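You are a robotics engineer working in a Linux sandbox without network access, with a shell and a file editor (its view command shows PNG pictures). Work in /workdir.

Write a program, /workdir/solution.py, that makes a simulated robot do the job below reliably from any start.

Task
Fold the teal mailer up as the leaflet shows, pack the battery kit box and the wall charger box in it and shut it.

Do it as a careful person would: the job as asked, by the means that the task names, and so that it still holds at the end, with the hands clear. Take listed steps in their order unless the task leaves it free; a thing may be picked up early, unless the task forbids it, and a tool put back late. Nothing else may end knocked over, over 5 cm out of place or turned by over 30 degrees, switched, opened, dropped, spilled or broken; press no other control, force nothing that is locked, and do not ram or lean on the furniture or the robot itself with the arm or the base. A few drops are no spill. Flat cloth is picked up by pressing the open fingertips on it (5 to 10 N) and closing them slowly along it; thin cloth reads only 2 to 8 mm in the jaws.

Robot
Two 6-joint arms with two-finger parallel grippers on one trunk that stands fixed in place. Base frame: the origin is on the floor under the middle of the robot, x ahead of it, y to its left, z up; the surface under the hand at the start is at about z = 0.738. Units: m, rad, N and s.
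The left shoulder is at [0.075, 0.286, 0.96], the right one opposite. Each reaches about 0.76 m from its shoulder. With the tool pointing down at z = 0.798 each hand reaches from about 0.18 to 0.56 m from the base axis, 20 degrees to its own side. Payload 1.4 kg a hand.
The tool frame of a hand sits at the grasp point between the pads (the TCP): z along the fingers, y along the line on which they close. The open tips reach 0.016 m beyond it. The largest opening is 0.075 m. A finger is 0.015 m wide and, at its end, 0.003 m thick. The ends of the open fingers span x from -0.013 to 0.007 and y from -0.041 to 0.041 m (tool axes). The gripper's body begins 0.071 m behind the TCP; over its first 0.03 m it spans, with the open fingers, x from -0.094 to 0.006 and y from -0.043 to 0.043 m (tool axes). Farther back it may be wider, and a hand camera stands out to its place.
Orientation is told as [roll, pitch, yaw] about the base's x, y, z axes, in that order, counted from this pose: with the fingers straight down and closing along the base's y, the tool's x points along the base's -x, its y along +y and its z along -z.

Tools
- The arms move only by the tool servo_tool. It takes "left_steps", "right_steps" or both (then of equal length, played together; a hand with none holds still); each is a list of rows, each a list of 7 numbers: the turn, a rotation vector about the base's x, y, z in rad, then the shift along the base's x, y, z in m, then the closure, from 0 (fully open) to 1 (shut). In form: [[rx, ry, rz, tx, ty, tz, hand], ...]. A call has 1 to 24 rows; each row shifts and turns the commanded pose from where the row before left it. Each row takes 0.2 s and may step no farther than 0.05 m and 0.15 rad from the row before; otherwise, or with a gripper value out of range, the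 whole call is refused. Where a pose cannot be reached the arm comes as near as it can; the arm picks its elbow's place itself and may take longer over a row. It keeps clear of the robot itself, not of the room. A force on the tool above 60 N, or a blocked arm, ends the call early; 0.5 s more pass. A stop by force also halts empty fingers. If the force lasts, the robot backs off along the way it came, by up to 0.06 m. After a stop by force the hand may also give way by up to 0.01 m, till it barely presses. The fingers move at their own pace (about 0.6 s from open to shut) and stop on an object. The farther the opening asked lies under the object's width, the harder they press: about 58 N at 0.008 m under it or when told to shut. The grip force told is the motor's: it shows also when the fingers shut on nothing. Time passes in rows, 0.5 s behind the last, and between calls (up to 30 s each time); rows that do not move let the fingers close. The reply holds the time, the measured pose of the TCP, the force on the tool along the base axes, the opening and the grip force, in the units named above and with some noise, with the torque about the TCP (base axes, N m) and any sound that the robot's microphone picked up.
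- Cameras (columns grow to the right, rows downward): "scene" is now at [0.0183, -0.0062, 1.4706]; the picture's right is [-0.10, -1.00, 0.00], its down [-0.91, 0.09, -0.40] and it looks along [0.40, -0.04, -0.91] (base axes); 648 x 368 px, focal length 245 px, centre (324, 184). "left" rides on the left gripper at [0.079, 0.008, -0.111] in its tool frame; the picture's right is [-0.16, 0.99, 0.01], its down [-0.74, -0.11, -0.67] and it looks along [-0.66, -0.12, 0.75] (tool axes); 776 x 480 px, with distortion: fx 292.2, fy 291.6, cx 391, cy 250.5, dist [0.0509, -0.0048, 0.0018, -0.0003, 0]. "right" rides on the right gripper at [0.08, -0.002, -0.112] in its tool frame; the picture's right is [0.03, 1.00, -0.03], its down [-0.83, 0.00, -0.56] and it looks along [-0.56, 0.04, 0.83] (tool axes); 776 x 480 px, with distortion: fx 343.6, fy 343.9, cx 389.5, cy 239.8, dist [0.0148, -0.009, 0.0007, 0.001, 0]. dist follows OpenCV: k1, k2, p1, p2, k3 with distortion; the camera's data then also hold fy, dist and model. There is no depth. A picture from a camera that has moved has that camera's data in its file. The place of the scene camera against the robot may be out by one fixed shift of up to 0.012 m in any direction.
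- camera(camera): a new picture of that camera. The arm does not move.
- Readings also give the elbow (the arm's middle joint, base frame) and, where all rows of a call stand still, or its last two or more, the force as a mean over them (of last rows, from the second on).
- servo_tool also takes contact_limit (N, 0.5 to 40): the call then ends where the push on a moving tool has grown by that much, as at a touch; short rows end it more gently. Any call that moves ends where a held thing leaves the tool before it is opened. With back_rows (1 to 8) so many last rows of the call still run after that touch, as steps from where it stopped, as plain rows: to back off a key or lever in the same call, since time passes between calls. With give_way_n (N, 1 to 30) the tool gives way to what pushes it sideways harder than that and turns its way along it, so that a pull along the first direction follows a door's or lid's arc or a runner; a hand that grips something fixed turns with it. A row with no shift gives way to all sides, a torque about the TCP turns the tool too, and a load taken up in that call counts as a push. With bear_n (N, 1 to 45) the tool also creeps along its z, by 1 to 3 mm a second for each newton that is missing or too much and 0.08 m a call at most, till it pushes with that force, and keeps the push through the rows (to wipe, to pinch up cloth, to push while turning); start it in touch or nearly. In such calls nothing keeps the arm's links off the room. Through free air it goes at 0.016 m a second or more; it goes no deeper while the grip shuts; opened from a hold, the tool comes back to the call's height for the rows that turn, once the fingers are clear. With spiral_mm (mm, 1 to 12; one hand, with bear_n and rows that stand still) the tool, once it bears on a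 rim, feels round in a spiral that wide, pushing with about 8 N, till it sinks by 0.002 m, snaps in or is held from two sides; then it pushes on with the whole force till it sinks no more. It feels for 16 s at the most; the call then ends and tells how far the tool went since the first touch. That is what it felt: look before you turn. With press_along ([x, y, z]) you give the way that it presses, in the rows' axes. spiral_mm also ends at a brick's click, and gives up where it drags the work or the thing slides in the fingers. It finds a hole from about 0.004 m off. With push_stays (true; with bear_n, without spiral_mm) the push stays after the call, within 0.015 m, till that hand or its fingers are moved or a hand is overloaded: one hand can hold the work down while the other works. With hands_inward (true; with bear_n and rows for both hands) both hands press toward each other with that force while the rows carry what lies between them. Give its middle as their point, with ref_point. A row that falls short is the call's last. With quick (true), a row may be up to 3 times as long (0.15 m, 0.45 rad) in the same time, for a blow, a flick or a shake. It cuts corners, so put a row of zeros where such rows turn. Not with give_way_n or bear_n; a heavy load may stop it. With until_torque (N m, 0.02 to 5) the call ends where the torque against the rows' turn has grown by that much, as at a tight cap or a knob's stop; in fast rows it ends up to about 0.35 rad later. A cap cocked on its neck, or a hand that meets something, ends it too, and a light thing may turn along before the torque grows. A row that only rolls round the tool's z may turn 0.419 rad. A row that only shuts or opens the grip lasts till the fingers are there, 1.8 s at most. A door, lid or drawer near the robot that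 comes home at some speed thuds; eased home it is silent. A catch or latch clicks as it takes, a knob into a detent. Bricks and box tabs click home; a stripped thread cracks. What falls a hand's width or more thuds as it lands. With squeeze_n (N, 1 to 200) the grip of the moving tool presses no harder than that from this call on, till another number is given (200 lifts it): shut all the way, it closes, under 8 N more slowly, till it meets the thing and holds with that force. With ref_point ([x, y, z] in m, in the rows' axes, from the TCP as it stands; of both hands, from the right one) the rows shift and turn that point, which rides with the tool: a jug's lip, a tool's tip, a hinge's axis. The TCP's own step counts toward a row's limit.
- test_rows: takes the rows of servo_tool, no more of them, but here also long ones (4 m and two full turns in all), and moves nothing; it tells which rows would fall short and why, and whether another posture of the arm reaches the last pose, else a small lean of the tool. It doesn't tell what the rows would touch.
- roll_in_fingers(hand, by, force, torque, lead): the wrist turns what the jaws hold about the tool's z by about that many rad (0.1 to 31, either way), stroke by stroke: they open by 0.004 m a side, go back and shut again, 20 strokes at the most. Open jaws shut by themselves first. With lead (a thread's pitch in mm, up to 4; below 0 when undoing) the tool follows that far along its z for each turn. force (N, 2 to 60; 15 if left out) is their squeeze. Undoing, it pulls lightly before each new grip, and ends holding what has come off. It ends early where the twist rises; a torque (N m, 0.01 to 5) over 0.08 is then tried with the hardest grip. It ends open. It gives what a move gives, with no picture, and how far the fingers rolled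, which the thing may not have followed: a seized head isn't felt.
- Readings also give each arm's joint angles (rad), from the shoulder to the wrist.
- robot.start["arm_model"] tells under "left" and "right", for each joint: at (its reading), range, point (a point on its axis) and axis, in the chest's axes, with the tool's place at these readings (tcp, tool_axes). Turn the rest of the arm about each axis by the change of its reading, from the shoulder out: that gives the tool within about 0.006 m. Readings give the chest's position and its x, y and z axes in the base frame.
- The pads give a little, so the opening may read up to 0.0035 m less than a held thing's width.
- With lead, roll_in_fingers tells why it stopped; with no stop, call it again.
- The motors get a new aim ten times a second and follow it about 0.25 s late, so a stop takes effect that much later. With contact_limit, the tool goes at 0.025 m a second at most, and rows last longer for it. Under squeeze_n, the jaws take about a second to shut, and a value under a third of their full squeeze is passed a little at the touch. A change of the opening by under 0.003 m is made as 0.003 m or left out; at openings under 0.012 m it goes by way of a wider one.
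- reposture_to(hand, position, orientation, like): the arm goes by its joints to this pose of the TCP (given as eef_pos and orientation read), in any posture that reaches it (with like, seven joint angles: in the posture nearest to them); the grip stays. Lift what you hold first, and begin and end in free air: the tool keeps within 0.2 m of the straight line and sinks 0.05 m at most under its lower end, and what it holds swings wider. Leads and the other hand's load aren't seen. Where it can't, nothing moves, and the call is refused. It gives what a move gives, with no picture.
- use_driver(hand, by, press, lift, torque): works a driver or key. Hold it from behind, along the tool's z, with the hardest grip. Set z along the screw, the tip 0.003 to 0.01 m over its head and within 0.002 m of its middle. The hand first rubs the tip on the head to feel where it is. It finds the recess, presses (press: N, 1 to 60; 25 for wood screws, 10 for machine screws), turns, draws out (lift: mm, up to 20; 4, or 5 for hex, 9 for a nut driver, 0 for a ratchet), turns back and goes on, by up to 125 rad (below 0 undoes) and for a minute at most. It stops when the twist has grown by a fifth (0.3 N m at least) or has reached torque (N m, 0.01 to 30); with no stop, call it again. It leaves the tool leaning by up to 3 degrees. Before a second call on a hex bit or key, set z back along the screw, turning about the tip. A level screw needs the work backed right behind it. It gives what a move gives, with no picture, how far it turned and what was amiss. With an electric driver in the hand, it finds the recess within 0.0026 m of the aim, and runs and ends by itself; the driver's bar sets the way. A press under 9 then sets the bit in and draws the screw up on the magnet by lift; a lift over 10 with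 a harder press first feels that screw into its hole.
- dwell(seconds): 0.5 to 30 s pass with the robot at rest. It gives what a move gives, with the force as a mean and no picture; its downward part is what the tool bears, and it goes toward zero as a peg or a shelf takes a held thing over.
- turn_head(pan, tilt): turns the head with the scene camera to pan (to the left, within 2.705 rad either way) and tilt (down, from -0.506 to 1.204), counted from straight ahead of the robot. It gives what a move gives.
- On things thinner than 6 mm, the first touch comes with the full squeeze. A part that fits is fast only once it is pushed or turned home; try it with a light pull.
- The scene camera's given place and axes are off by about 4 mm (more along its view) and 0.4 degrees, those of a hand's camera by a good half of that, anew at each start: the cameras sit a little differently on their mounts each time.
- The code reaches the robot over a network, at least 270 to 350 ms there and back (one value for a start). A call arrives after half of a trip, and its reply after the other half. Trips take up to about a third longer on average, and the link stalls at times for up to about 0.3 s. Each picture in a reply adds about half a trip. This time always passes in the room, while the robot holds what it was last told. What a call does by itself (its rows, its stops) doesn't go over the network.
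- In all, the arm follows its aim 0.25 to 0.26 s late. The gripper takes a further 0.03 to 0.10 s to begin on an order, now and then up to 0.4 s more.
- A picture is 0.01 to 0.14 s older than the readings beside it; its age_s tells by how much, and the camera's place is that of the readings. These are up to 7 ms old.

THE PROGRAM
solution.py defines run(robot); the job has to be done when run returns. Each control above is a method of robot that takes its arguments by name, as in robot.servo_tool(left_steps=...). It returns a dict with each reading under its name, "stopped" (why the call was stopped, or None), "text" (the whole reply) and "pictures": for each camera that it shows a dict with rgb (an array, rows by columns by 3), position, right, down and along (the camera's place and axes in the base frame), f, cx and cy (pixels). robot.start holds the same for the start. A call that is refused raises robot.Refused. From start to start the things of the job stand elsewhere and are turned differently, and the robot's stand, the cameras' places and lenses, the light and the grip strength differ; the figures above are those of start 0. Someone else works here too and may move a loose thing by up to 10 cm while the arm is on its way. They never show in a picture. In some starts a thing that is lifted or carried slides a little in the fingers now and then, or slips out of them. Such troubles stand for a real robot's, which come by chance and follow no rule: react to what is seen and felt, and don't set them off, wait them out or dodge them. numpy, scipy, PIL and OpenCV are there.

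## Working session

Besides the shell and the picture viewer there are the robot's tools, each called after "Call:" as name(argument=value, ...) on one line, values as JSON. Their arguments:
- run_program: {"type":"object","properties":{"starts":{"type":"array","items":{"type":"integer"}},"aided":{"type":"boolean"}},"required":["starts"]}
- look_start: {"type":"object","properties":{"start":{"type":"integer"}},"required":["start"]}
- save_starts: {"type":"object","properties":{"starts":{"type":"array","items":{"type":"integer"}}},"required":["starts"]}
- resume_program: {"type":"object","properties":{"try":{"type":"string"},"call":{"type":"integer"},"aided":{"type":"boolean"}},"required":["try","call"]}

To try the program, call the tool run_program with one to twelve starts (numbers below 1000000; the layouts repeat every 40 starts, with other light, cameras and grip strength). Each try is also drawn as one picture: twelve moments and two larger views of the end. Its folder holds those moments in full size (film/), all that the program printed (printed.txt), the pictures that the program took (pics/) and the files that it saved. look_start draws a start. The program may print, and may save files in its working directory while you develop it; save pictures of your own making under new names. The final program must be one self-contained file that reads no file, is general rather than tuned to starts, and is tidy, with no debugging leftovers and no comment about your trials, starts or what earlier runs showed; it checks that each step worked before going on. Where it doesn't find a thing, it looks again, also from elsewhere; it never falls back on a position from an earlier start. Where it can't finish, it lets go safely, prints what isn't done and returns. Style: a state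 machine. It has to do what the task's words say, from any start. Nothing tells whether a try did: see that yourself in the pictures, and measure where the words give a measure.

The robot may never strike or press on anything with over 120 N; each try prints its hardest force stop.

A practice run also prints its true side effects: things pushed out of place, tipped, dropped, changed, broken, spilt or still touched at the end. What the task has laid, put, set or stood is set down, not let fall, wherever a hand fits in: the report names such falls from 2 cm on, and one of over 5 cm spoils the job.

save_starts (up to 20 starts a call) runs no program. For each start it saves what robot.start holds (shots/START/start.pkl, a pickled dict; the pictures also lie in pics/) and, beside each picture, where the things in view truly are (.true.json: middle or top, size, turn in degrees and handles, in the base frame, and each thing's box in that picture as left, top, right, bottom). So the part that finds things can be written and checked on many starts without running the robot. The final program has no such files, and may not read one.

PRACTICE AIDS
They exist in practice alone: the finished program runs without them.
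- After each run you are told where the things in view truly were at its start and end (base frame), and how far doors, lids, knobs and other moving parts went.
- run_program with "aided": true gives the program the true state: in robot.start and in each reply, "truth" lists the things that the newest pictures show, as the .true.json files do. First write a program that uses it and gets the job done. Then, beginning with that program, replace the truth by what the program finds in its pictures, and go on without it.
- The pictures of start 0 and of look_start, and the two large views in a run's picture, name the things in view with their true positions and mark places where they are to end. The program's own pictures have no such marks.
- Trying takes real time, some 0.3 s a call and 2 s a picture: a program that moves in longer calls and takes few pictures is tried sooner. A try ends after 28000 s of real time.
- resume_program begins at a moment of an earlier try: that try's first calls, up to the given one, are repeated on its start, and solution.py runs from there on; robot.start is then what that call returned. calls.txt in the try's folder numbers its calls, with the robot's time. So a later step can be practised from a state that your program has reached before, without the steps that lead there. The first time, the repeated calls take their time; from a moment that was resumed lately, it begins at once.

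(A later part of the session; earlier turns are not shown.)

```bash
cd /workdir && cat src/g_plan.py src/h_folds.py
```

```text
# ---------------------------------------------------------------- keeping clear

FROM_TIP = np.hypot(*fingers(0)[:, [0, 2]].T)
COARSE = np.r_[0:len(FROM_TIP):3, -54:0]


class Picks:
    """Hands out a motion's free figures: each its usual value, moved within its range by the next deviation."""

    def __init__(self, deviations=()):
        self.deviations = deviations
        self.values = []

    def __call__(self, usual, spread):
        k = len(self.values)
        self.values.append(usual + spread * np.tanh(self.deviations[k] if k < len(self.deviations) else 0))
        return self.values[-1]


@dataclass
class Path:
    hand: str
    stops: list
    joints: list
    bodies: list
    lacks: np.ndarray
    values: list


class Planner:
    """Fits motions to the arms' reach and to the room that there is, and finds the ways between them."""

    def __init__(self, arms):
        self.arms = arms
        self.table = 0.74
        self.obstacles = np.array([[0, 0, 0, 0.0]])
        self.random = np.random.default_rng(0)

    def bodies(self, hand, q=None, opening=None, push=(0, 0, 0)):
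        """An arm where it truly is, and where the robot's own check for collisions has it."""
        arm = self.arms[hand]
        if q is None:
            q, opening, push = arm.goal_q, arm.opening, arm.push
        return arm.balls(q, opening), arm.balls(q, opening, push)

    @staticmethod
    def lack_between(one, other):
        return 0.014 - min(ball_gap(a[COARSE], b[COARSE]) for a, b in zip(one, other))

    def lacks(self, bodies, mailer, touch=()):
        """How much room is lacking towards the mailer, the table, the robot's deck and the other things."""
        balls = bodies[0]
        depth = np.r_[FROM_TIP, np.full(len(balls) - len(FROM_TIP), 0.1)]
        free = 0.004 + 0.08 * np.minimum(depth, 0.1)
        near = np.minimum(free, 0.3 * (depth - 0.04))
        wanted = np.array([near if name in touch else free for name in NAMES + ["table"]])
        lack = wanted - np.vstack([mailer.gaps(balls), balls[:, 2] - balls[:, 3] - self.table])
        return np.array([lack[:-1].max(), lack[-1].max(), max(0.012 - deck_gap(balls), 0.024 - deck_gap(bodies[1])),
                         -ball_gap(balls + np.outer(free, [0, 0, 0, 1]), self.obstacles)])

    def trace(self, hand, motion, deviations=(), old=None, only=None):
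        """The path for these deviations; with an old path, only some of its stops are worked out anew."""
        arm, picks = self.arms[hand], Picks(deviations)
        stops = motion(picks, hand)
        found = list(zip(old.joints, old.bodies, old.lacks)) if old else [None] * len(stops)
        for k in only if old else range(len(stops)):
            stop = stops[k]
            q, beyond = arm.reach(stop.pose)
            bodies = self.bodies(hand, q, stop.opening, stop.force)
            found[k] = q, bodies, np.r_[beyond, self.lacks(bodies, stop.mailer, stop.touch)]
        joints, bodies, lacks = zip(*found)
        return Path(hand, stops, joints, bodies, np.array(lacks), picks.values)

    def lacks_of(self, paths, only=None):
        """All lacks of the paths, the last being those of the still hand at each stop of the moving one."""
        work, holder = paths[0], paths[-1]
        still = holder.bodies[-1] if paths[1:] else self.bodies(OTHER[work.hand])
        between = np.full(len(work.stops), -1.0)
        for k in range(len(work.stops)) if only is None else only:
            stop = work.stops[k]
            between[k] = self.lack_between(work.bodies[k], still) + 0.002 * np.hypot(*stop.force[:2])
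            if paths[1:] and stop.held:
                between[k] = max(between[k], self.lacks(still, stop.mailer, holder.stops[-1].touch)[0])
        return np.concatenate([path.lacks.ravel() for path in paths] + [between])

    def fit(self, motions, scatter=0.0, rounds=8):
        """Paths for a motion of one hand or of each; the first moves while the second stays at its end.

        Gives the paths and the largest lack of room or reach in m."""
        def traced(x):
            paths = [self.trace(*motion, x[owner == k]) for k, motion in enumerate(motions.items())]
            return paths, self.lacks_of(paths)

        def misfit(x, lacks):
            return np.r_[np.maximum(lacks, 0) / 0.0015, x]

        counts = []
        for hand, motion in motions.items():
            motion(picks := Picks(), hand)
            counts.append(len(picks.values))
        owner = np.repeat(range(len(counts)), counts)
        x = self.random.normal(0, scatter, len(owner))
        paths, lacks = traced(x)
        for _ in range(rounds):
            if lacks.max() < 0.001:
                break
            now, slopes = misfit(x, lacks), []
            pairs = np.flatnonzero(lacks[-len(paths[0].stops):] > -0.001)
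            for k, step in zip(owner, 0.05 * np.eye(len(x))):
                path, near = paths[k], list(paths)
                only = {*np.flatnonzero(path.lacks.max(1) > -0.001), *([len(path.stops) - 1] if k else pairs)}
                near[k] = self.trace(path.hand, motions[path.hand], (x + step)[owner == k], path, only)
                slopes.append((misfit(x + step, self.lacks_of(near, pairs)) - now) / 0.05)
            slopes = np.array(slopes)
            for damping in (0.3, 3, 20, 150):
                step = np.clip(np.linalg.solve(slopes @ slopes.T + damping * np.eye(len(x)), -slopes @ now), -0.7, 0.7)
                tried = traced(x + step)
                if np.linalg.norm(misfit(x + step, tried[1])) < 0.99 * np.linalg.norm(now):
                    x, (paths, lacks) = x + step, tried
                    break
            else:
                break
        paths[0].between, paths[0].cost = lacks[-len(paths[0].stops):], np.linalg.norm(misfit(x, lacks))
        return paths, lacks.max()

    def route(self, hand, goal, opening, mailer, load=None):
        """Joint angles to pass through on the way to the goal, or None."""
        arm, other = self.arms[hand], self.bodies(OTHER[hand])

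        def lack(q):
            balls, aimed = self.bodies(hand, q, opening)
            if load is not None:
                balls = np.vstack([balls, carry(arm.true_tcp(q, arm.way) @ TIP, load)])
            return max(self.lacks((balls, aimed), mailer).max(), self.lack_between((balls, aimed), other))

        def span(a, b):
            return np.linalg.norm((a - b) * [0.45, 0.45, 0.4, 0.25, 0.2, 0.1])

        def clear(a, b):
            steps = np.linspace(a, b, 2 + int(span(a, b) / 0.012))[1:]
            for q in [*steps[::-4], *steps]:
                allowed = max(-0.012, *(slack - 0.15 * span(q, end) for end, slack in ends))
                if lack(q) > allowed:
                    return False
            return True

        nodes = [arm.goal_q, goal]
        ends = [(q, max(lack(q), 0) + 0.003) for q in nodes]
        if self.lack_between(self.bodies(hand, goal, opening), other) > 0.01:
            return None
        for q in nodes[:2]:
            tips = arm.true_tcp(q, arm.way) @ TIP
            for up, back, out in ((0.05, 0, 0), (0, 0.05, 0), (0.1, 0.02, 0), (0.02, 0.1, 0), (0.06, 0.03, 0.1),
                                  (0.17, 0.03, 0), (0.12, 0.03, 0.2)):
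                nodes.append(arm.solve(pose([0, SIDE[hand] * out, up]) @ tips @ pose([0, 0, -back]), q, margin=0.15)[0])
        nodes.append(arm.rest)
        nodes += [np.clip(nodes[k % len(nodes)] + self.random.normal(0, 0.25, 6), arm.low + 0.15, arm.high - 0.15)
                  for k in range(34)]
        queue, reached = [(0, 0, [0])], set()
        while queue:
            _, length, way = heapq.heappop(queue)
            if way[-1] in reached or (way[1:] and not clear(nodes[way[-2]], nodes[way[-1]])):
                continue
            if way[-1] == 1:
                return [nodes[k] for k in way[1:]]
            reached.add(way[-1])
            for k in set(range(len(nodes))) - reached:
                further = length + span(nodes[way[-1]], nodes[k]) + 0.01
                heapq.heappush(queue, (further + 1.3 * span(nodes[k], goal), further, way + [k]))
        print("plan: no route", hand, [(q.round(2).tolist(), round(s, 4)) for q, s in ends], len(reached))
        return None


# ---------------------------------------------------------------- motions of one hand
# Each is told for the right hand, in the mailer's axes, in mm, degrees and N, and is mirrored for the left.

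SPRING_BACK = (10, 55, 95, 138, 180), (0, 20, 46, 75, 105)


def kept(angle):
    """The angle that a fresh crease springs back to."""
    return np.interp(angle, *SPRING_BACK)


def bend_for(angle):
    return np.interp(angle, *SPRING_BACK[::-1])


def tips_at(m, hand, point, heading, tilt, roll, offset=0.0):
    mirror = -SIDE[hand]
    return pose(point, m.level @ attitude(mirror * heading, tilt, mirror * roll)) @ pose([0, mirror * offset * MM, 0])


def against(m, panel, face, tips, opening=0.0, also=()):
    """The pose shifted along a panel's normal until the fingers just touch its inner (1) or outer (-1) face."""
    balls = carry(tips, fingers(opening))
    beyond, height = (a[[NAMES.index(name) for name in (panel, *also)]] for a in m.locate(balls[:, :3]))
    depth = (balls[:, 3] + HALF_CARD - face * height - 3 * beyond).max()
    return pose(m.vector(panel, 0, 0, face * depth)) @ tips


def hold_down(m, panel, spot, turn, pick, hand, opening=0.0, force=18.0):
    """Press a lying panel onto the table. The spot and the turn are pairs of usual value and range."""
    x, y, heading, tilt, roll = (pick(*figure) for figure in (*spot, *turn))
    tips = tips_at(m, hand, m.point(panel, x, SIDE[hand] * y), heading, tilt, roll)
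    down = Stop(against(m, panel, 1, tips, opening), opening, mailer=m, touch=(panel, "table"), speed=0.05)
    return [down.shifted(0.035 * EZ), down, replace(down, force=-force * EZ)]


def lift_edge(bend, panel, edge, hinge, turn, offset, goal, pick, hand, leeway=25):
    """Press one pad against the edge of a lying panel and lift it by friction, so that its crease keeps an angle."""
    m = bend(0)
    heading, tilt, roll = turn[0], pick(turn[1], 20), turn[2]
    along = pick(0, leeway) * PANELS[panel].axis[:2]
    axle = m.point("base", *(hinge + along), -1)
    out = unit(m.point(panel, *(edge + along), -1) - axle)
    radius = np.linalg.norm(np.subtract(edge, hinge))

    def stop(angle, beyond, opening=30.0, inward=0.0, upward=0.0, stays=None):
        ray, lift = (np.cos(a * DEG) * out + np.sin(a * DEG) * EZ for a in (angle, angle + 90))
        tips = tips_at(m, hand, axle + (radius + beyond) * MM * ray, heading, tilt, roll, offset * 15)
        return Stop(tips, opening, upward * lift - inward * ray, bend(stays or angle), (panel, "table"), 0.05)

    rest = kept(goal - 3)
    return [stop(0, -2, 46).shifted(0.025 * EZ), stop(0, -2, 46).shifted(0.006 * EZ, exact=True), stop(0, -2, 46), stop(0, -2, 46, 0, -1), stop(0, -2, 36, 0, -1),
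            stop(0, -3, 36, 9, -5), replace(stop(0, -3, 30, 9, -5), pause=2),
            *(stop(angle, -3, 30, 10, 2) for angle in np.linspace(900 / radius, goal, 4)),
            stop((goal + rest) / 2, -2, 30, 5), stop(rest, -1, 30, 2), stop(rest, 20)]


def tip_base(m, pick, hand):
    """Lift the front edge, so that the base turns about the back wall's crease and stays off the table."""
    y = SIDE[hand] * 45
    return lift_edge(lambda a: m.bent({"back": a}, "back"), "front", (-135.5, y), (66.4, y), (90, 10, -10), -1, 32,
                     pick, hand)


def raise_front(m, pick, hand):
    """With one finger under the front edge, tip the base well up; once it is pressed flat, bring the wall up."""
    y, tilt, roll = SIDE[hand] * pick(45, 30), pick(22, 20), pick(-38, 6)
    flat = m.lying().bent({"back": max(m.angles["back"], 17)})

    def stop(now, x, force=0.0, lean=0.0, **changes):
        point = now.point("front", x, y, -1.5)
        point[2] = max(point[2] - 0.012 * (not lean), flat.place[2, 3] + 0.003)
        tips = tips_at(m, hand, point, 90, tilt, roll + lean, -WIDE / 2)
        return replace(Stop(tips, WIDE, now.vector("front", 0, 0, force), now, ("front", "table"), 0.06), **changes)

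    def tipped(angle, x, force=0.0, **changes):
        return stop(m.bent({"back": angle}, "back"), x, force, held=False, **changes)

    def raised(angle, x, force=0.0, **changes):
        return stop(flat.bent({"front": angle}), x, force, np.interp(angle, [30, 80], [1, 18]), **changes)

    start, sprung = m.angles["back"], flat.bent({"front": 50})
    return [tipped(start, -152).shifted(0.03 * EZ), tipped(start, -147, exact=True), tipped(start, -130),
            tipped(max(start, 12), -122, 2), tipped(30, -118, 3), tipped(54, -116, 3, tell=True), tipped(35, -116),
            tipped(16, -114),
            raised(35, -120, 5), raised(60, -120, 5), raised(90, -118, 4, tell=True),
            raised(60, -120), raised(38, -124, mailer=sprung), raised(36, -154, mailer=sprung)]


def push_over(m, crease, panel, knots, goal, moment, hand, leave, flex={}, rest=None):
    """Lead a panel round a crease to the goal with shut fingers, and let it spring back.

    Each knot gives an angle, the spot on the panel and the hand's turn there. The hand comes and goes by the
    shift leave, in the panel's axes. Other creases flex meanwhile by the angles given."""
    start = m.angles[crease]
    rest = rest or max(start, kept(goal))
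    angles, *columns = np.array(knots, float).T

    def stop(angle, load=0.0):
        now = m.bent({crease: angle} | {name: m.angles[name] + by(angle) * load for name, by in flex.items()})
        x, y, *turn = (np.interp(angle, angles, column) for column in columns)
        y *= SIDE[hand]
        tips = against(now, panel, -1, tips_at(m, hand, now.point(panel, x, y), *turn),
                       also=[name for name in flex if PANELS[name].parent == panel])
        lever = (np.r_[x, y, 0] * MM - PANELS[crease].crease) @ PANELS[crease].out
        return Stop(tips, 0, now.vector(panel, 0, 0, load * moment / lever), now, (panel, *flex))

    def off(at):
        near = at.shifted(at.mailer.vector(panel, 0, 0, -0.008))
        return [near, near.shifted(at.mailer.vector(panel, leave[0], SIDE[hand] * leave[1], 0) * MM, touch=())]

    there = [stop(angle, np.interp(angle, [start, bend_for(start) + 1, bend_for(start) + 12], [0, 0.4, 1]))
             for angle in (*np.linspace(start, goal - 8, 6), goal)]
    there[-1].exact = there[-1].tell = True
    for t in there: t.tell = t.tell or 'ear' in crease
    back = [stop(angle) for angle in np.linspace(goal, rest - 8, 4)[1:]]
    away = off(back[-1])
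    away[-1].mailer = m.bent({crease: rest})
    return off(there[0])[::-1] + there + back + away


def crease_front(m, goal, pick, hand):
    y, heading, tilt = pick(-35, 12), pick(90, 30), pick(20, 20)
    knots = (45, -120, y, heading, tilt, pick(-25, 20)), (150, -114, y, heading, tilt, pick(-12, 20))
    return push_over(m, "front", "front", knots, goal, 0.28, hand, (-35, 0))


def raise_back(m, pick, hand):
    knots = ((20, pick(203, 20), pick(134, 5), pick(3, 30), pick(17, 25), pick(61, 12)),
             (80, pick(180, 10), pick(108, 15), pick(18, 30), pick(5, 25), pick(63, 20)))
    return push_over(m, "back", hand + " wing", knots, 100, 0.35, hand, (0, 60),
                     {"lid": lambda a: 6, hand + " wing": lambda a: 6})


def crease_back(m, goal, pick, hand):
    knots = ((44, pick(190, 20), pick(122, 10), pick(10, 30), pick(12, 25), pick(65, 12)),
             (95, pick(152, 6), pick(88, 6), pick(22, 30), pick(0, 25), pick(60, 20)),
             (150, pick(148, 6), pick(86, 6), pick(15, 40), pick(0, 25), pick(35, 25)))
    return push_over(m, "back", "lid", knots, goal, 0.34, hand, (0, 80),
                     {"lid": lambda a: 3, hand + " wing": lambda a: 0, hand + " back ear": lambda a: 0})


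def stand_back(m, pick, hand):
    spot = pick(195, 25), pick(125, 12), pick(12, 30), pick(10, 25), pick(62, 20)
    return push_over(m, "back", hand + " wing", [(0, *spot)], 93, 0.1, hand, (0, 60),
                     {"lid": lambda a: 2, hand + " wing": lambda a: 2}, 87)


def twist_front_ear(m, goal, pick, hand):
    """Take the ear from above and turn it in; the hand keeps the limp wall in place."""
    ear, tilt, first = hand + " front ear", pick(0, 15), max(m.angles[hand + " front ear"], pick(15, 15))

    def stop(angle, opening, wall=84.0, facing=None, **changes):
        now = m.bent({ear: angle, "front": wall})
        turn = rotv((wall - 90) * DEG * EY) @ attitude(SIDE[hand] * (90 - (facing or angle)), tilt)
        tips = pose(now.point(ear, -111, SIDE[hand] * 146), m.level @ turn)
        return Stop(tips, opening, mailer=now, touch=(ear, "front"), **changes)

    around, sprung = stop(m.angles[ear], 40, m.angles["front"], first), stop(92, 36)
    return [around.shifted(0.035 * EZ, exact=True), around, replace(around, opening=0, pause=2),
            *(stop(angle, 0) for angle in np.linspace(first, goal, 7)[:-1]), stop(goal, 0, tell=True, pause=4),
            stop(125, 0), stop(92, 0), sprung, sprung.shifted(0.035 * EZ, mailer=m.bent({ear: kept(goal)}))]


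def crease_back_ear(m, goal, pick, hand):
    knots = ((0, pick(83, 3), 148, pick(3, 50), pick(5, 30), pick(50, 25)),
             (75, pick(83, 3), 145, pick(10, 60), pick(35, 25), pick(28, 35)),
             (150, pick(83, 3), 145, pick(48, 60), pick(35, 25), pick(-15, 35)))
    return push_over(m, hand + " back ear", hand + " back ear", knots, goal, 0.04, hand, (pick(20, 30), 28),
                     {"back": lambda a: np.interp(a, [30, 150], [6, -14])})


def lift_side(m, pick, hand):
    inner, y = hand + " inner", SIDE[hand]
    return lift_edge(lambda a: m.bent({inner: a}), inner, (0, y * 249), (0, y * 184.3), (0, 15, 10), 1, 48, pick, hand, 8)


def fold_side(m, pick, hand):
    """Stand the side up with shut fingers; then one finger rolls the inner wall over while the other backs the outer."""
    outer, top, inner = (f"{hand} {name}" for name in ("outer", "top", "inner"))
    side, x, first, last, lean = SIDE[hand], pick(-8, 20), pick(15, 25), pick(22, 15), pick(55, 8)
    touch = (outer, top, inner, hand + " front ear", hand + " back ear", "table")

    def shape(up, over):
        return m.bent({outer: up, top: (crest := np.interp(over, [0, 45, 90, 145, 180], [0, 20, 55, 78, 85])), inner: over - crest})

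    def pushed(up, over, y, force, opening=0.0, roll=lean, **changes):
        now = shape(up, over)
        tips = tips_at(m, hand, now.point(inner, x, side * y), 0, np.interp(up, [0, 90], [first, last]), roll, -opening / 2)
        tips = against(now, inner, -1, tips, opening)
        tips[2, 3] = max(tips[2, 3], m.place[2, 3] + 0.002)
        return Stop(tips, opening, now.vector(inner, 0, 0, force), now, touch, 0.06, **changes)

    def pinched(over, **changes):
        now = shape(90, over)
        a, b = now.point(outer, x, side * 135, -1.5), now.point(inner, x, side * 227, -1.5)
        roll = np.arcsin(unit(b - a)[2]) / DEG
        return Stop(tips_at(m, hand, (a + b) / 2, 0, last, roll), np.linalg.norm(b - a) / MM, -3 * EZ, now, touch, 0.05, **changes)

    up, over = m.angles[outer], m.angles[top] + m.angles[inner]
    before = pushed(up, over, 264, 0)
    before.pose[2, 3] = m.place[2, 3] + 0.003
    return [before.shifted(0.03 * EZ), replace(before, exact=True), pushed(up, over, 241, 0), pushed(up + 6, 28, 233, 0.5),
            pushed(18, 32, 227, 1.5), pushed(40, 30, 227, 1.5), pushed(62, 30, 227, 1.5), pushed(80, 30, 227, 1.5, 0, 50, tell=True),
            pushed(85, 35, 227, 1.5, 62, 50, pause=2),
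            pushed(88, 55, 227, 1.5, 62, 48, tell=True), pushed(89, 80, 227, 2, 62, 45), *(pinched(over, tell=over>150) for over in (105, 125, 145, 160))]


def press_ridge(m, pick, hand):
    """Press on the top of the side wall."""
    point = m.point("base", pick(-8, 25), SIDE[hand] * 103, 72)
    tips = tips_at(m, hand, point, pick(80, 30), pick(15, 15), 0)
    on = Stop(tips, 30, mailer=m, touch=[name for name in NAMES if name.startswith(hand) and "wing" not in name], speed=0.05)
    return [on.shifted(0.025 * EZ), on.shifted(0.008 * EZ, exact=True), *(replace(on, force=-f * EZ, tell=True) for f in (6, 14, 25, 38)),
            on, on.shifted(0.025 * EZ)]


def stop_foot(m, pick, hand):
    side = OTHER[hand]
    tips = tips_at(m, hand, m.point("base", pick(-35, 10), SIDE[side] * 99, 6), pick(60, 40), pick(42, 15), pick(15, 30))
    on = Stop(against(m, side + " inner", -1, tips), 0, mailer=m, touch=("base", "table", *[name for name in NAMES if name.startswith(side) and "wing" not in name]), speed=0.05)
    out = m.vector("base", 0, SIDE[side], 0)
    return [on.shifted(0.01 * EZ - 0.03 * out), on, replace(on, force=4 * out - 4 * EZ)]
```

```bash
cd /workdir && cat src/m_job.py src/z_dev.py dry.py tune.py exp/e16.py exp/e17.py exp/e19.py
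```

```text
# ---------------------------------------------------------------- the job

class Job:
    def __init__(self, robot):
        self.rig = Rig(robot)
        self.arms = self.rig.arms
        self.planner = Planner(self.arms)
        self.box = None
        self.mailer = None

    def plan(self, motions):
        """Fit the motions to the room; where that is tight, try from other figures too."""
        best = self.planner.fit(motions)
        for _ in range(3):
            if best[1] > 0.004:
                best = min(best, self.planner.fit(motions, 0.6), key=lambda fit: fit[1])
        tell(best)
        if best[1] > 0.012:
            raise Trouble("there is no room for a motion")
        return best[0]

    def travel(self, goals, openings):
        """Bring the arms to these joint angles and openings, one after the other."""
        def go(hand, q):
            arm = self.arms[hand]
            room = self.planner.lacks(self.planner.bodies(hand, arm.goal_q, openings[hand]), self.mailer).max() < 0.002
            for opening in [openings[hand]] * int(room) + [arm.opening]:
                route = self.planner.route(hand, q, opening, self.mailer)
                if route:
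                    self.rig.open_to(hand, opening)
                    self.rig.swing({hand: route})
                    self.rig.open_to(hand, openings[hand])
                    return True
            return False

        waiting = [hand for hand, q in goals.items() if not go(hand, q)]
        if waiting and (waiting[1:] or len(goals) == 1) and not np.any(self.arms[OTHER[waiting[0]]].push):
            openings.setdefault(OTHER[waiting[0]], 0.0)
            go(OTHER[waiting[0]], self.arms[OTHER[waiting[0]]].rest)
        if not all(go(hand, goals[hand]) for hand in waiting):
            raise Trouble("an arm finds no free way")

    def approach(self, paths):
        self.travel({path.hand: path.joints[0] for path in paths}, {path.hand: path.stops[0].opening for path in paths})

    def follow(self, path, first=1, last=None, holder=None):
        """Go along a part of a path; the holding hand braces against the push."""
        stops = path.stops[first:last]
        cuts = [0] + [k + 1 for k, stop in enumerate(stops[:-1]) if stop.exact or stop.tell] + [len(stops)]
        for a, b in zip(cuts, cuts[1:]):
            moves = {path.hand: stops[a:b]}
            if holder:
                held = holder.stops[-1]
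                moves[holder.hand] = [replace(held, force=held.force - np.multiply(stop.force, [0.5, 0.5, 0]))
                                      for stop in stops[a:b]]
            self.rig.move(moves)
            if stops[b - 1].exact and np.any(stops[b - 1].force):
                self.rig.press_on(path.hand)
            elif stops[b - 1].exact:
                self.rig.settle([path.hand])
            if stops[b - 1].tell: show(self, "at", [path.hand])

    def fold(self, hand, motion, hold):
        work, holder = self.plan({hand: motion, OTHER[hand]: hold})
        self.approach([holder, work])
        self.follow(holder)
        self.follow(work, holder=holder)
        self.let_go(holder)
        return sync(self, work.stops[-1].mailer)

    def let_go(self, holder):
        self.rig.move({holder.hand: holder.stops[-2::-1]})

    def find_blank(self):
        rig = self.rig
        rig.swing({hand: [self.arms[hand].rest] for hand in HANDS})
        rig.call("turn_head", pan=0.2, tilt=1.05)
        view = rig.look("scene")
        box, score = search_blank(view, 0.74)
        spread = np.r_[0.05, 0.05, 0.02, 0.05, 0.05, 0.05]
        camera, cov, count = camera_over_blank(view, inv(box) @ view.pose, spread, (10, 5, 3))
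        box = view.pose @ inv(camera)
        self.box = pose(box[:3, 3], rotv(np.arctan2(box[1, 0], box[0, 0]) * EZ))
        spread = np.r_[np.full(3, 0.01), np.full(3, 0.005)]
        camera, cov, count = camera_over_blank(view, inv(self.box) @ view.pose, spread, (5, 3, 3))
        rig.scene_fix = inv(view.pose) @ self.box @ camera
        print("blank", score, count, self.box[:3, 3])

    def survey_poses(self, hand):
        """Joint angles from which the hand's camera sees much of the blank, spread over the working space."""
        arm, side, out = self.arms[hand], SIDE[hand], []
        for x, y, z, turn, tilt, roll in ((-0.02, 0.06, 0.19, 0, -5, 0), (-0.10, 0.20, 0.09, 30, 15, 15), (0.10, 0.20, 0.10, -50, 20, -10),
                                          (0.14, 0.03, 0.12, -20, 0, 20), (0.04, -0.08, 0.10, 60, 0, -20), (-0.10, -0.06, 0.09, 20, 15, 0), (-0.06, 0.08, 0.08, -70, -10, 0)):
            for shrink in (0, 0.04, 0.08, 0.12, 0.16, 0.2):
                p = apply(self.box, [x, side * y, z])
                away = p[:2] - arm.points[0, :2]
                p[:2] -= unit(away) * shrink * np.sign(np.linalg.norm(away) - 0.35)
                p[0] = max(p[0], 0.28)
                bearing = np.arctan2(away[1], away[0])
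                target = pose(p, attitude(bearing / DEG + side * turn, tilt + 100 * shrink, side * roll))
                q, miss = arm.solve(target, np.array([-side * bearing, 0.5, 1.5, 1.0, 1.57, 0]))
                if miss < 1e-3 and q[2] > 0.6 and arm.chain(q)[1][3:, 0].min() > 0.22:
                    out.append(q)
                    break
        return out

    def calibrate(self):
        rig = self.rig
        for hand in HANDS:
            arm = self.arms[hand]
            arm.opening = 0.0
            for q in self.survey_poses(hand):
                rig.swing({hand: [q]})
                view = rig.look(hand)
                first = len(arm.sightings) < 1
                spread = np.r_[np.full(3, 0.02), np.full(3, 0.1 if first else 0.05)]
                camera, cov, count = camera_over_blank(view, inv(self.box) @ view.pose, spread, (70, 40, 20, 10, 5, 4)[0 if first else 1:])
                if count > 70:
                    whiten = np.linalg.inv(np.linalg.cholesky(2 * cov + np.diag(np.repeat([0.0005, 0.0015], 3) ** 2)))
                    arm.sightings.append((arm.q, arm.way, arm.load(arm.q), self.box @ camera, whiten))
                    fit = arm.calibrate()
                print(hand, count, np.round(gap(view.pose, self.box @ camera)[0] / MM, 1), np.round(gap(arm.goal, arm.tip)[0] / MM, 1), np.round((arm.q-arm.goal_q)*1000))
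            print(np.round(fit, 1))
            rig.swing({hand: [self.arms[hand].rest]})


import pickle, time, os, traceback
np.set_printoptions(precision=1, suppress=True, linewidth=200)
SHORT={'front wall':'F','back wall':'B','lid':'lid','tuck flap':'tuck'}
for _s in ('left','right'):
    for _a,_b in (('front ear','FE'),('back ear','BE'),('outer wall','O'),('wall top','T'),('inner wall','I'),('lid wing','W')): SHORT[_s+' '+_a]=_s[0]+_b
class Spy:
    def __init__(s, robot, n=0):
        s.r=robot; s.n=n; s.start=robot.start; s.Refused=robot.Refused; s.truth={}; s.log=[]; s.note(robot.start); s.last=robot.start
    def note(s, r):
        s.fresh=set()
        for t in r.get('truth') or []: s.truth[t['name']]=t; s.fresh.add(t['name']); t['n']=s.n
    def __getattr__(s, name):
        f=getattr(s.r,name)
        def g(**k):
            s.n+=1; r=f(**k); s.note(r); s.last=r
            for l in r['text'].split('\n'):
                if not any(l.startswith(p) for p in ('left_','right_','time_s','chest','head pan','left joints','right joints','taken')): print('   [%d] %s'%(s.n,l))
            return r
        return g
    def angles(s):
        o=[]; told=s.__dict__.setdefault('told',{})
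        for a,b in SHORT.items():
            if 'teal mailer '+a in s.fresh and abs((v:=s.truth['teal mailer '+a]['now'])-told.get(b,0))>1.5: told[b]=v; o.append('%s=%.0f'%(b,v))
        return ' '.join(o)
    def box(s):
        t=s.truth.get('teal mailer'); return '' if t is None else '%s %s t%s'%(t['centre'],t['yaw'],t['tilt'])
def save(job,name):
    r=job.rig.robot; job.rig.robot=None
    st=dict(job=dict(job.__dict__),rig=dict(job.rig.__dict__),arms={h:dict(a.__dict__) for h,a in job.arms.items()},n=r.n)
    st['job'].pop('planner');m=st['job'].pop('mailer');st['m']=(m.place,m.angles)
    del st['job']['rig'],st['job']['arms'],st['rig']['arms']
    pickle.dump(st,open('ck_%s.pkl'%name,'wb')); job.rig.robot=r; print('CHECKPOINT',name,r.n)
def load(robot,path):
    st=pickle.load(open(path if path[0]=='/' else '/workdir/'+path,'rb'))
    class R0: start=pickle.load(open('/workdir/shots/0/start.pkl','rb'))
    job=Job(R0); job.__dict__.update(st['job']); job.rig.__dict__.update(st['rig'])
    for h,d in st['arms'].items(): job.arms[h].__dict__.update(d)
    job.mailer=Mailer(*st['m']) if 'm' in st else Mailer(job.box); job.planner.table=job.box[2,3]-HALF_CARD
    for a in job.arms.values():
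        if 'grip' in a.__dict__: a.opening=75*(1-a.__dict__.pop('grip'))
    job.rig.robot=Spy(robot,st['n']) if robot else None
    if 'job' in getattr(robot,'__dict__',{}): robot.job=job
    return job
def show(job,tag,hands=HANDS):
    s=job.rig.robot; o='%d %s'%(s.n,tag)
    for h in hands:
        a=job.arms[h]; B=inv(job.box)
        f=lambda v:','.join('%.1f'%x for x in v)
        o+=' |%s %s e%s F%s'%(h[0],f((B@a.tip)[:3,3]*1000),f(B[:3,:3]@gap(a.goal,a.tip)[0]*1000),','.join('%.0f'%x for x in B[:3,:3]@a.force))+(' w%.1f'%(a.width*1000) if a.width>0 else '')
    b=s.box(); print(o,'|',s.angles(),b if b!=getattr(job,'_lb',None) else ''); job._lb=b
def P(job,x,y,z,heading,tilt=0,roll=0): return job.box@pose(np.array([x,y,z])*MM,attitude(heading,tilt,roll))
def F(job,*f): return job.box[:3,:3]@np.array(f,float)
def joints(job,h):
    a=job.arms[h];r=job.rig.robot.last
    print('    dq',(a.q-a.aim_q+(a.lag_terms(a.q)*a.lag)[:,:2].sum(1))*1000,'tau',np.round(a.jacobian(a.q)[1].T@np.r_[r[h+'_force'],r[h+'_moment']],2).tolist())
TRUE={n:'teal mailer '+{'front':'front wall','back':'back wall','flap':'tuck flap'}.get(n,n.replace('wing','lid wing').replace('outer','outer wall').replace('inner','inner wall').replace('top','wall top')) for n in PANELS if n!='base'}
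def true_mailer(S):
    m=Mailer(np.eye(4),{n:S.truth[t]['now'] for n,t in TRUE.items() if t in S.truth})
    A,B=[],[]
    for n,c in (('base',(0,0)),('front',(-101,0)),('back',(101,0)),('lid',(200.5,0)),('left outer',(0,142.9)),('right outer',(0,-142.9)),('left top',(0,180.8)),('right top',(0,-180.8))):
        t=TRUE.get(n,'-')
        if t in S.fresh and (n!='lid' or TRUE['back'] in S.fresh) and ('top' not in n or TRUE[n.replace('top','outer')] in S.fresh): A.append(m.point(n,*c)); B.append(S.truth[t]['centre'])
    if 'teal mailer' in S.fresh:
        t=S.truth['teal mailer']; A.append(np.zeros(3)); B.append(t['centre'])
        if len(A)<3: return Mailer(pose(t['centre'],rotv((t['yaw']+90)*DEG*EZ)@rotv(t['tilt']*DEG*EY)),m.angles)
    if len(A)<3: return None
    A,B=np.array(A),np.array(B); a,b=A-A.mean(0),B-B.mean(0)
    R=Rotation.align_vectors(np.vstack([b,[0,0,0.01]]),np.vstack([a,[0,0,0.01]]))[0].as_matrix()
    if R[2,2]>np.cos(2*DEG): R=rotv(np.arctan2(cross(a,b)[:,2].sum(),(a*b)[:,:2].sum())*EZ)
    return Mailer(pose(B.mean(0)-R@A.mean(0),R),m.angles)
def sync(job,predicted=None):
    S=job.rig.robot; fresh=set(); pics=[]
    for c in ('left','right','scene'):
        v=job.rig.look(c); fresh|=S.fresh; pics.append((c,S.last['pictures'][c],v.pose))
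    S.fresh=fresh
    m=true_mailer(job.rig.robot)
    if m is None:
        print('no truth',job.rig.robot.fresh); job.mailer=predicted or job.mailer
    else:
        if not hasattr(job,'off'): job.off=job.box@inv(m.place)
        p=job.off@m.place
        if p[2,2]>0.9999: p[2,3]=job.box[2,3]; job.box=p
        job.mailer=Mailer(p,(predicted or job.mailer).angles|{n:a for n,a in m.angles.items() if TRUE[n] in job.rig.robot.fresh})
        from scipy.optimize import least_squares
        hid=[n for n in ('front','back','lid','left outer','right outer') if TRUE[n] not in fresh]
        cen=lambda n:(PANELS[n].corners.min(0)+PANELS[n].corners.max(0))[:2]/2/MM
        if hid:
            x0=np.array([job.mailer.angles[n] for n in hid])
            def f(x):
                k=job.mailer.bent(dict(zip(hid,x))); return np.r_[np.ravel([k.point(n,*cen(n))-apply(job.off,S.truth[TRUE[n]]['centre']) for n in TRUE if TRUE[n] in fresh])/MM,(x-x0)/100]
            x=least_squares(f,x0).x; job.mailer=job.mailer.bent(dict(zip(hid,x))); print('inferred',*['%s=%.0f'%(n,v) for n,v,v0 in zip(hid,x,x0) if abs(v-v0)>1.5],end=' ')
        pickle.dump(dict(pics=pics,place=p,angles=job.mailer.angles,fresh=[n for n in TRUE if TRUE[n] in fresh],balls=[a.balls(a.q,a.opening) for a in job.arms.values()],truth={n:S.truth[n] for n in fresh},off=job.off),open('sight_%03d.pkl'%S.n,'wb'))
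        print('sync',np.round(p[:3,3]*1000),'hd %.1f tilt %.1f'%(job.mailer.heading/DEG,np.arccos(min(1,p[2,2]))/DEG),job.rig.robot.angles())
    return job.mailer
def tell(best):
    w=best[0][0]
    print("plan", *["%s%s%s"%(p.hand[0], str(np.round(p.values).astype(int).tolist()).replace(' ',''), " ".join("%s%d@%d" % (n, l.max() / MM, l.argmax()) for n, l in zip("RMTDO", p.lacks.T) if l.max() > 0.002)) for p in best[0]], 'B%d@%d'%(w.between.max()/MM,w.between.argmax()),'c%.1f'%w.cost)
def adopt(job,n):
    job.rig.robot.n=n
    for h,a in job.arms.items():
        a.take(job.rig.robot.start); a.push=np.zeros(3); a.trim[:]=0; a.goal_q=a.q; a.opening=round(a.width/MM); a.aim=a.row_to(a.q)[0]; job.rig.fix_aim(h)
import sys,io,contextlib
exec(compile(open('solution.py').read(),'solution.py','exec'))
os.chdir('tmp')
class Fake:
    class Refused(Exception): pass
    def __init__(s): s.job=None; s.start=pickle.load(open('/workdir/shots/0/start.pkl','rb')); s.t=0; s.n=0; s.warn={}
    def reply(s):
        r=dict(stopped=None,text='time_s',pictures={})
        for h,a in s.job.arms.items():
            T=a.chain(a.goal_q)[0];r[h+'_eef_pos']=T[:3,3];r[h+'_orientation']=Rotation.from_matrix(T[:3,:3]@TOOL_DOWN).as_euler('xyz')
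            r[h+'_joint angles']=np.insert(a.goal_q,2,0);r[h+'_force']=r[h+'_moment']=[0,0,0];r[h+'_width']=a.opening/1000
        return r
    def servo_tool(s,**k):
        for h in HANDS:
            for row in k.get(h+'_steps',[]):
                if np.linalg.norm(row[:3])>0.15 or np.linalg.norm(row[3:6])>0.05: print('!! REFUSED',s.job.rig.robot.n,np.linalg.norm(row[:3]),file=sys.stderr)
        s.t+=0.9+0.2*len(k.get('left_steps',k.get('right_steps')))
        if s.warn: print('!!',s.job.rig.robot.n,s.warn,file=sys.stderr); s.warn={}
        return s.reply()
    def dwell(s,**k): return s.reply()
    turn_head=reposture_to=dwell
    def camera(s,camera):
        p=dict(s.start['pictures'][camera])
        if camera!='scene':
            a=s.job.arms[camera];T=a.chain(a.q)[0]@a.mount;p.update(position=T[:3,3],right=T[:3,0],down=T[:3,1],along=T[:3,2])
        return dict(text='taken',stopped=None,pictures={camera:p})
fk=Fake();_play=Rig.play;_row=Arm.row_to;Q={h:[] for h in HANDS}
def row(a,q,*x): Q[a.hand].append((q,a.opening));return _row(a,q,*x)
def play(rig,rows,**o):
    for i in range(max(1,*map(len,Q.values()))):
        B={h:a.balls(*(Q[h][i] if i<len(Q[h]) else (a.goal_q,a.opening))) for h,a in rig.arms.items()}
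        c={'arms':ball_gap(*B.values())-0.005}
        for h in HANDS: c[h+' deck']=deck_gap(B[h])-0.017;c[h+' table']=(B[h][:,2]-B[h][:,3]).min()-fk.job.box[2,3]+0.009
        for h in HANDS: c[h+' mailer']=fk.job.mailer.gaps(B[h][len(FROM_TIP):]).min()+0.002 if not os.environ.get('NOM') else 1
        for k,v in c.items():
            if v<0: fk.warn[k]=min(fk.warn.get(k,0),round(v*1000))
    for h in HANDS: Q[h].clear()
    return _play(rig,rows,**o)
Arm.row_to=row;Rig.play=play
out=io.StringIO()
try:
    with contextlib.redirect_stdout(out): run(fk)
finally:
    print('\n'.join([l for l in out.getvalue().split('\n') if 'miss' in l or l.startswith('plan')][:18]));print('dry time',round(fk.t),'calls',fk.job.rig.robot.n)
import sys; sys.path.insert(0,"/workdir")
from lib import *
job=load(None,'runs/011_start35/ck_cal.pkl')
def at(x=0.40,y=0.03,hd=0,**a): return Mailer(pose([x,y,0.747],rotv(hd*DEG*EZ)),{k.replace('_',' '):v for k,v in a.items()})
def tune(motions,n=4,sc=0.7):
    t=time.time(); r=[job.planner.fit(motions,sc*(k>0),15) for k in range(n)]
    tell(r[0]); b=min(r,key=lambda f:f[0][0].cost)
    if b is not r[0]: tell(b)
    return b[0]
def run(robot):
    job=load(robot,'/workdir/runs/041_start35/ck_a.pkl'); rig=job.rig
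    m=job.mailer
    H=lambda s:partial(hold_down,job.mailer,s+' inner',((0,15),(200,10)),((85,30),(35,12),(0,0)),opening=75,force=28)
    HB=lambda:partial(hold_down,job.mailer,'base',((-12,25),(25,30)),((45,60),(26,20),(12,30)))
    for h in ('right','left'):
        m=job.fold(h,partial(crease_back_ear,m,155),H(OTHER[h]))
        m=job.fold(h,partial(twist_front_ear,m,158),H(OTHER[h]))
    save(job,'a')
    m=job.fold('left',partial(stand_back,m),H('right')); save(job,'b')
    m=job.fold('left',partial(lift_side,m),HB()); save(job,'c')
    m=job.fold('left',partial(fold_side,m),HB()); save(job,'d')
def run(robot):
    job=load(robot,'/workdir/runs/045_start35/ck_b.pkl'); rig=job.rig
    m=job.mailer
    HB=partial(hold_down,job.mailer,'base',((-12,25),(35,30)),((45,60),(26,20),(12,30)))
    w,h=job.plan({'left':partial(fold_side,m),'right':HB})
    job.approach([h,w]); job.follow(h); job.follow(w,holder=h); save(job,'p')
    if rig.robot.truth and rig.robot.truth[TRUE['left top']]['now']+rig.robot.truth[TRUE['left inner']]['now']<130: return
    x,t=w.values[0],w.values[2]
    def go(tag,y,z,roll,op,fz,**o):
        rig.move({'left':[Stop(tips_at(m,'left',m.point('base',x,y,z),0,t,roll),op,fz*EZ,pause=3)]},**o); show(job,tag,['left'])
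    go('shut',104,25,3,0,0,squeeze_n=12)
    go('up',104.9,27,0,0,6)
    go('sq20',104.9,26,0,0,0,squeeze_n=20)
    go('d25',104.9,26,0,0,-25)
    go('d45',104.9,24,0,0,-45)
    go('d15',104.9,24,0,0,-15)
    go('roll',104.9,24,-10,0,-15)
    go('roll',104.9,24,-20,0,-15)
    go('back',104.9,26,0,0,0)
    go('open',104.9,26,0,25,0)
def run(robot):
    job=load(robot,'/workdir/runs/050_start35/ck_q.pkl'); rig=job.rig; m=job.mailer; S=rig.robot
    def go(tag,y,z,roll,op,fz,fy=0,t=22,x=-8,hd=0,**o):
        rig.move({'left':[Stop(tips_at(m,'left',m.point('base',x,y,z),hd,t,roll),op,fz*EZ+fy*EY,pause=3)]},**o)
        show(job,tag+' g%.0f'%S.last.get('left_finger_force',0)+str([S.truth.get(TRUE['left '+n],{}).get('now') for n in ('outer','top','inner')]),['left'])
    rig.swing({'right':[job.arms['right'].reach(P(job,-10,-80,130,70,30))[0]]})
    go('over',99,85,-22,0,0,t=-3,hd=90,x=0)
    for f in (8,25,42): go('press',99,73,-22,0,-f,t=-3,hd=90,x=0)
    go('over',99,95,-22,0,0,t=-3,hd=90,x=0)
    go('over',105,95,0,40,0)
    go('down',105,7,0,40,0)
    go('shut',105,7,-6,0,0,squeeze_n=200)
    print(S.last['text'][-150:])
    go('open',105,7,0,40,0)
    go('over',105,95,0,40,0)
    save(job,'q')
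```

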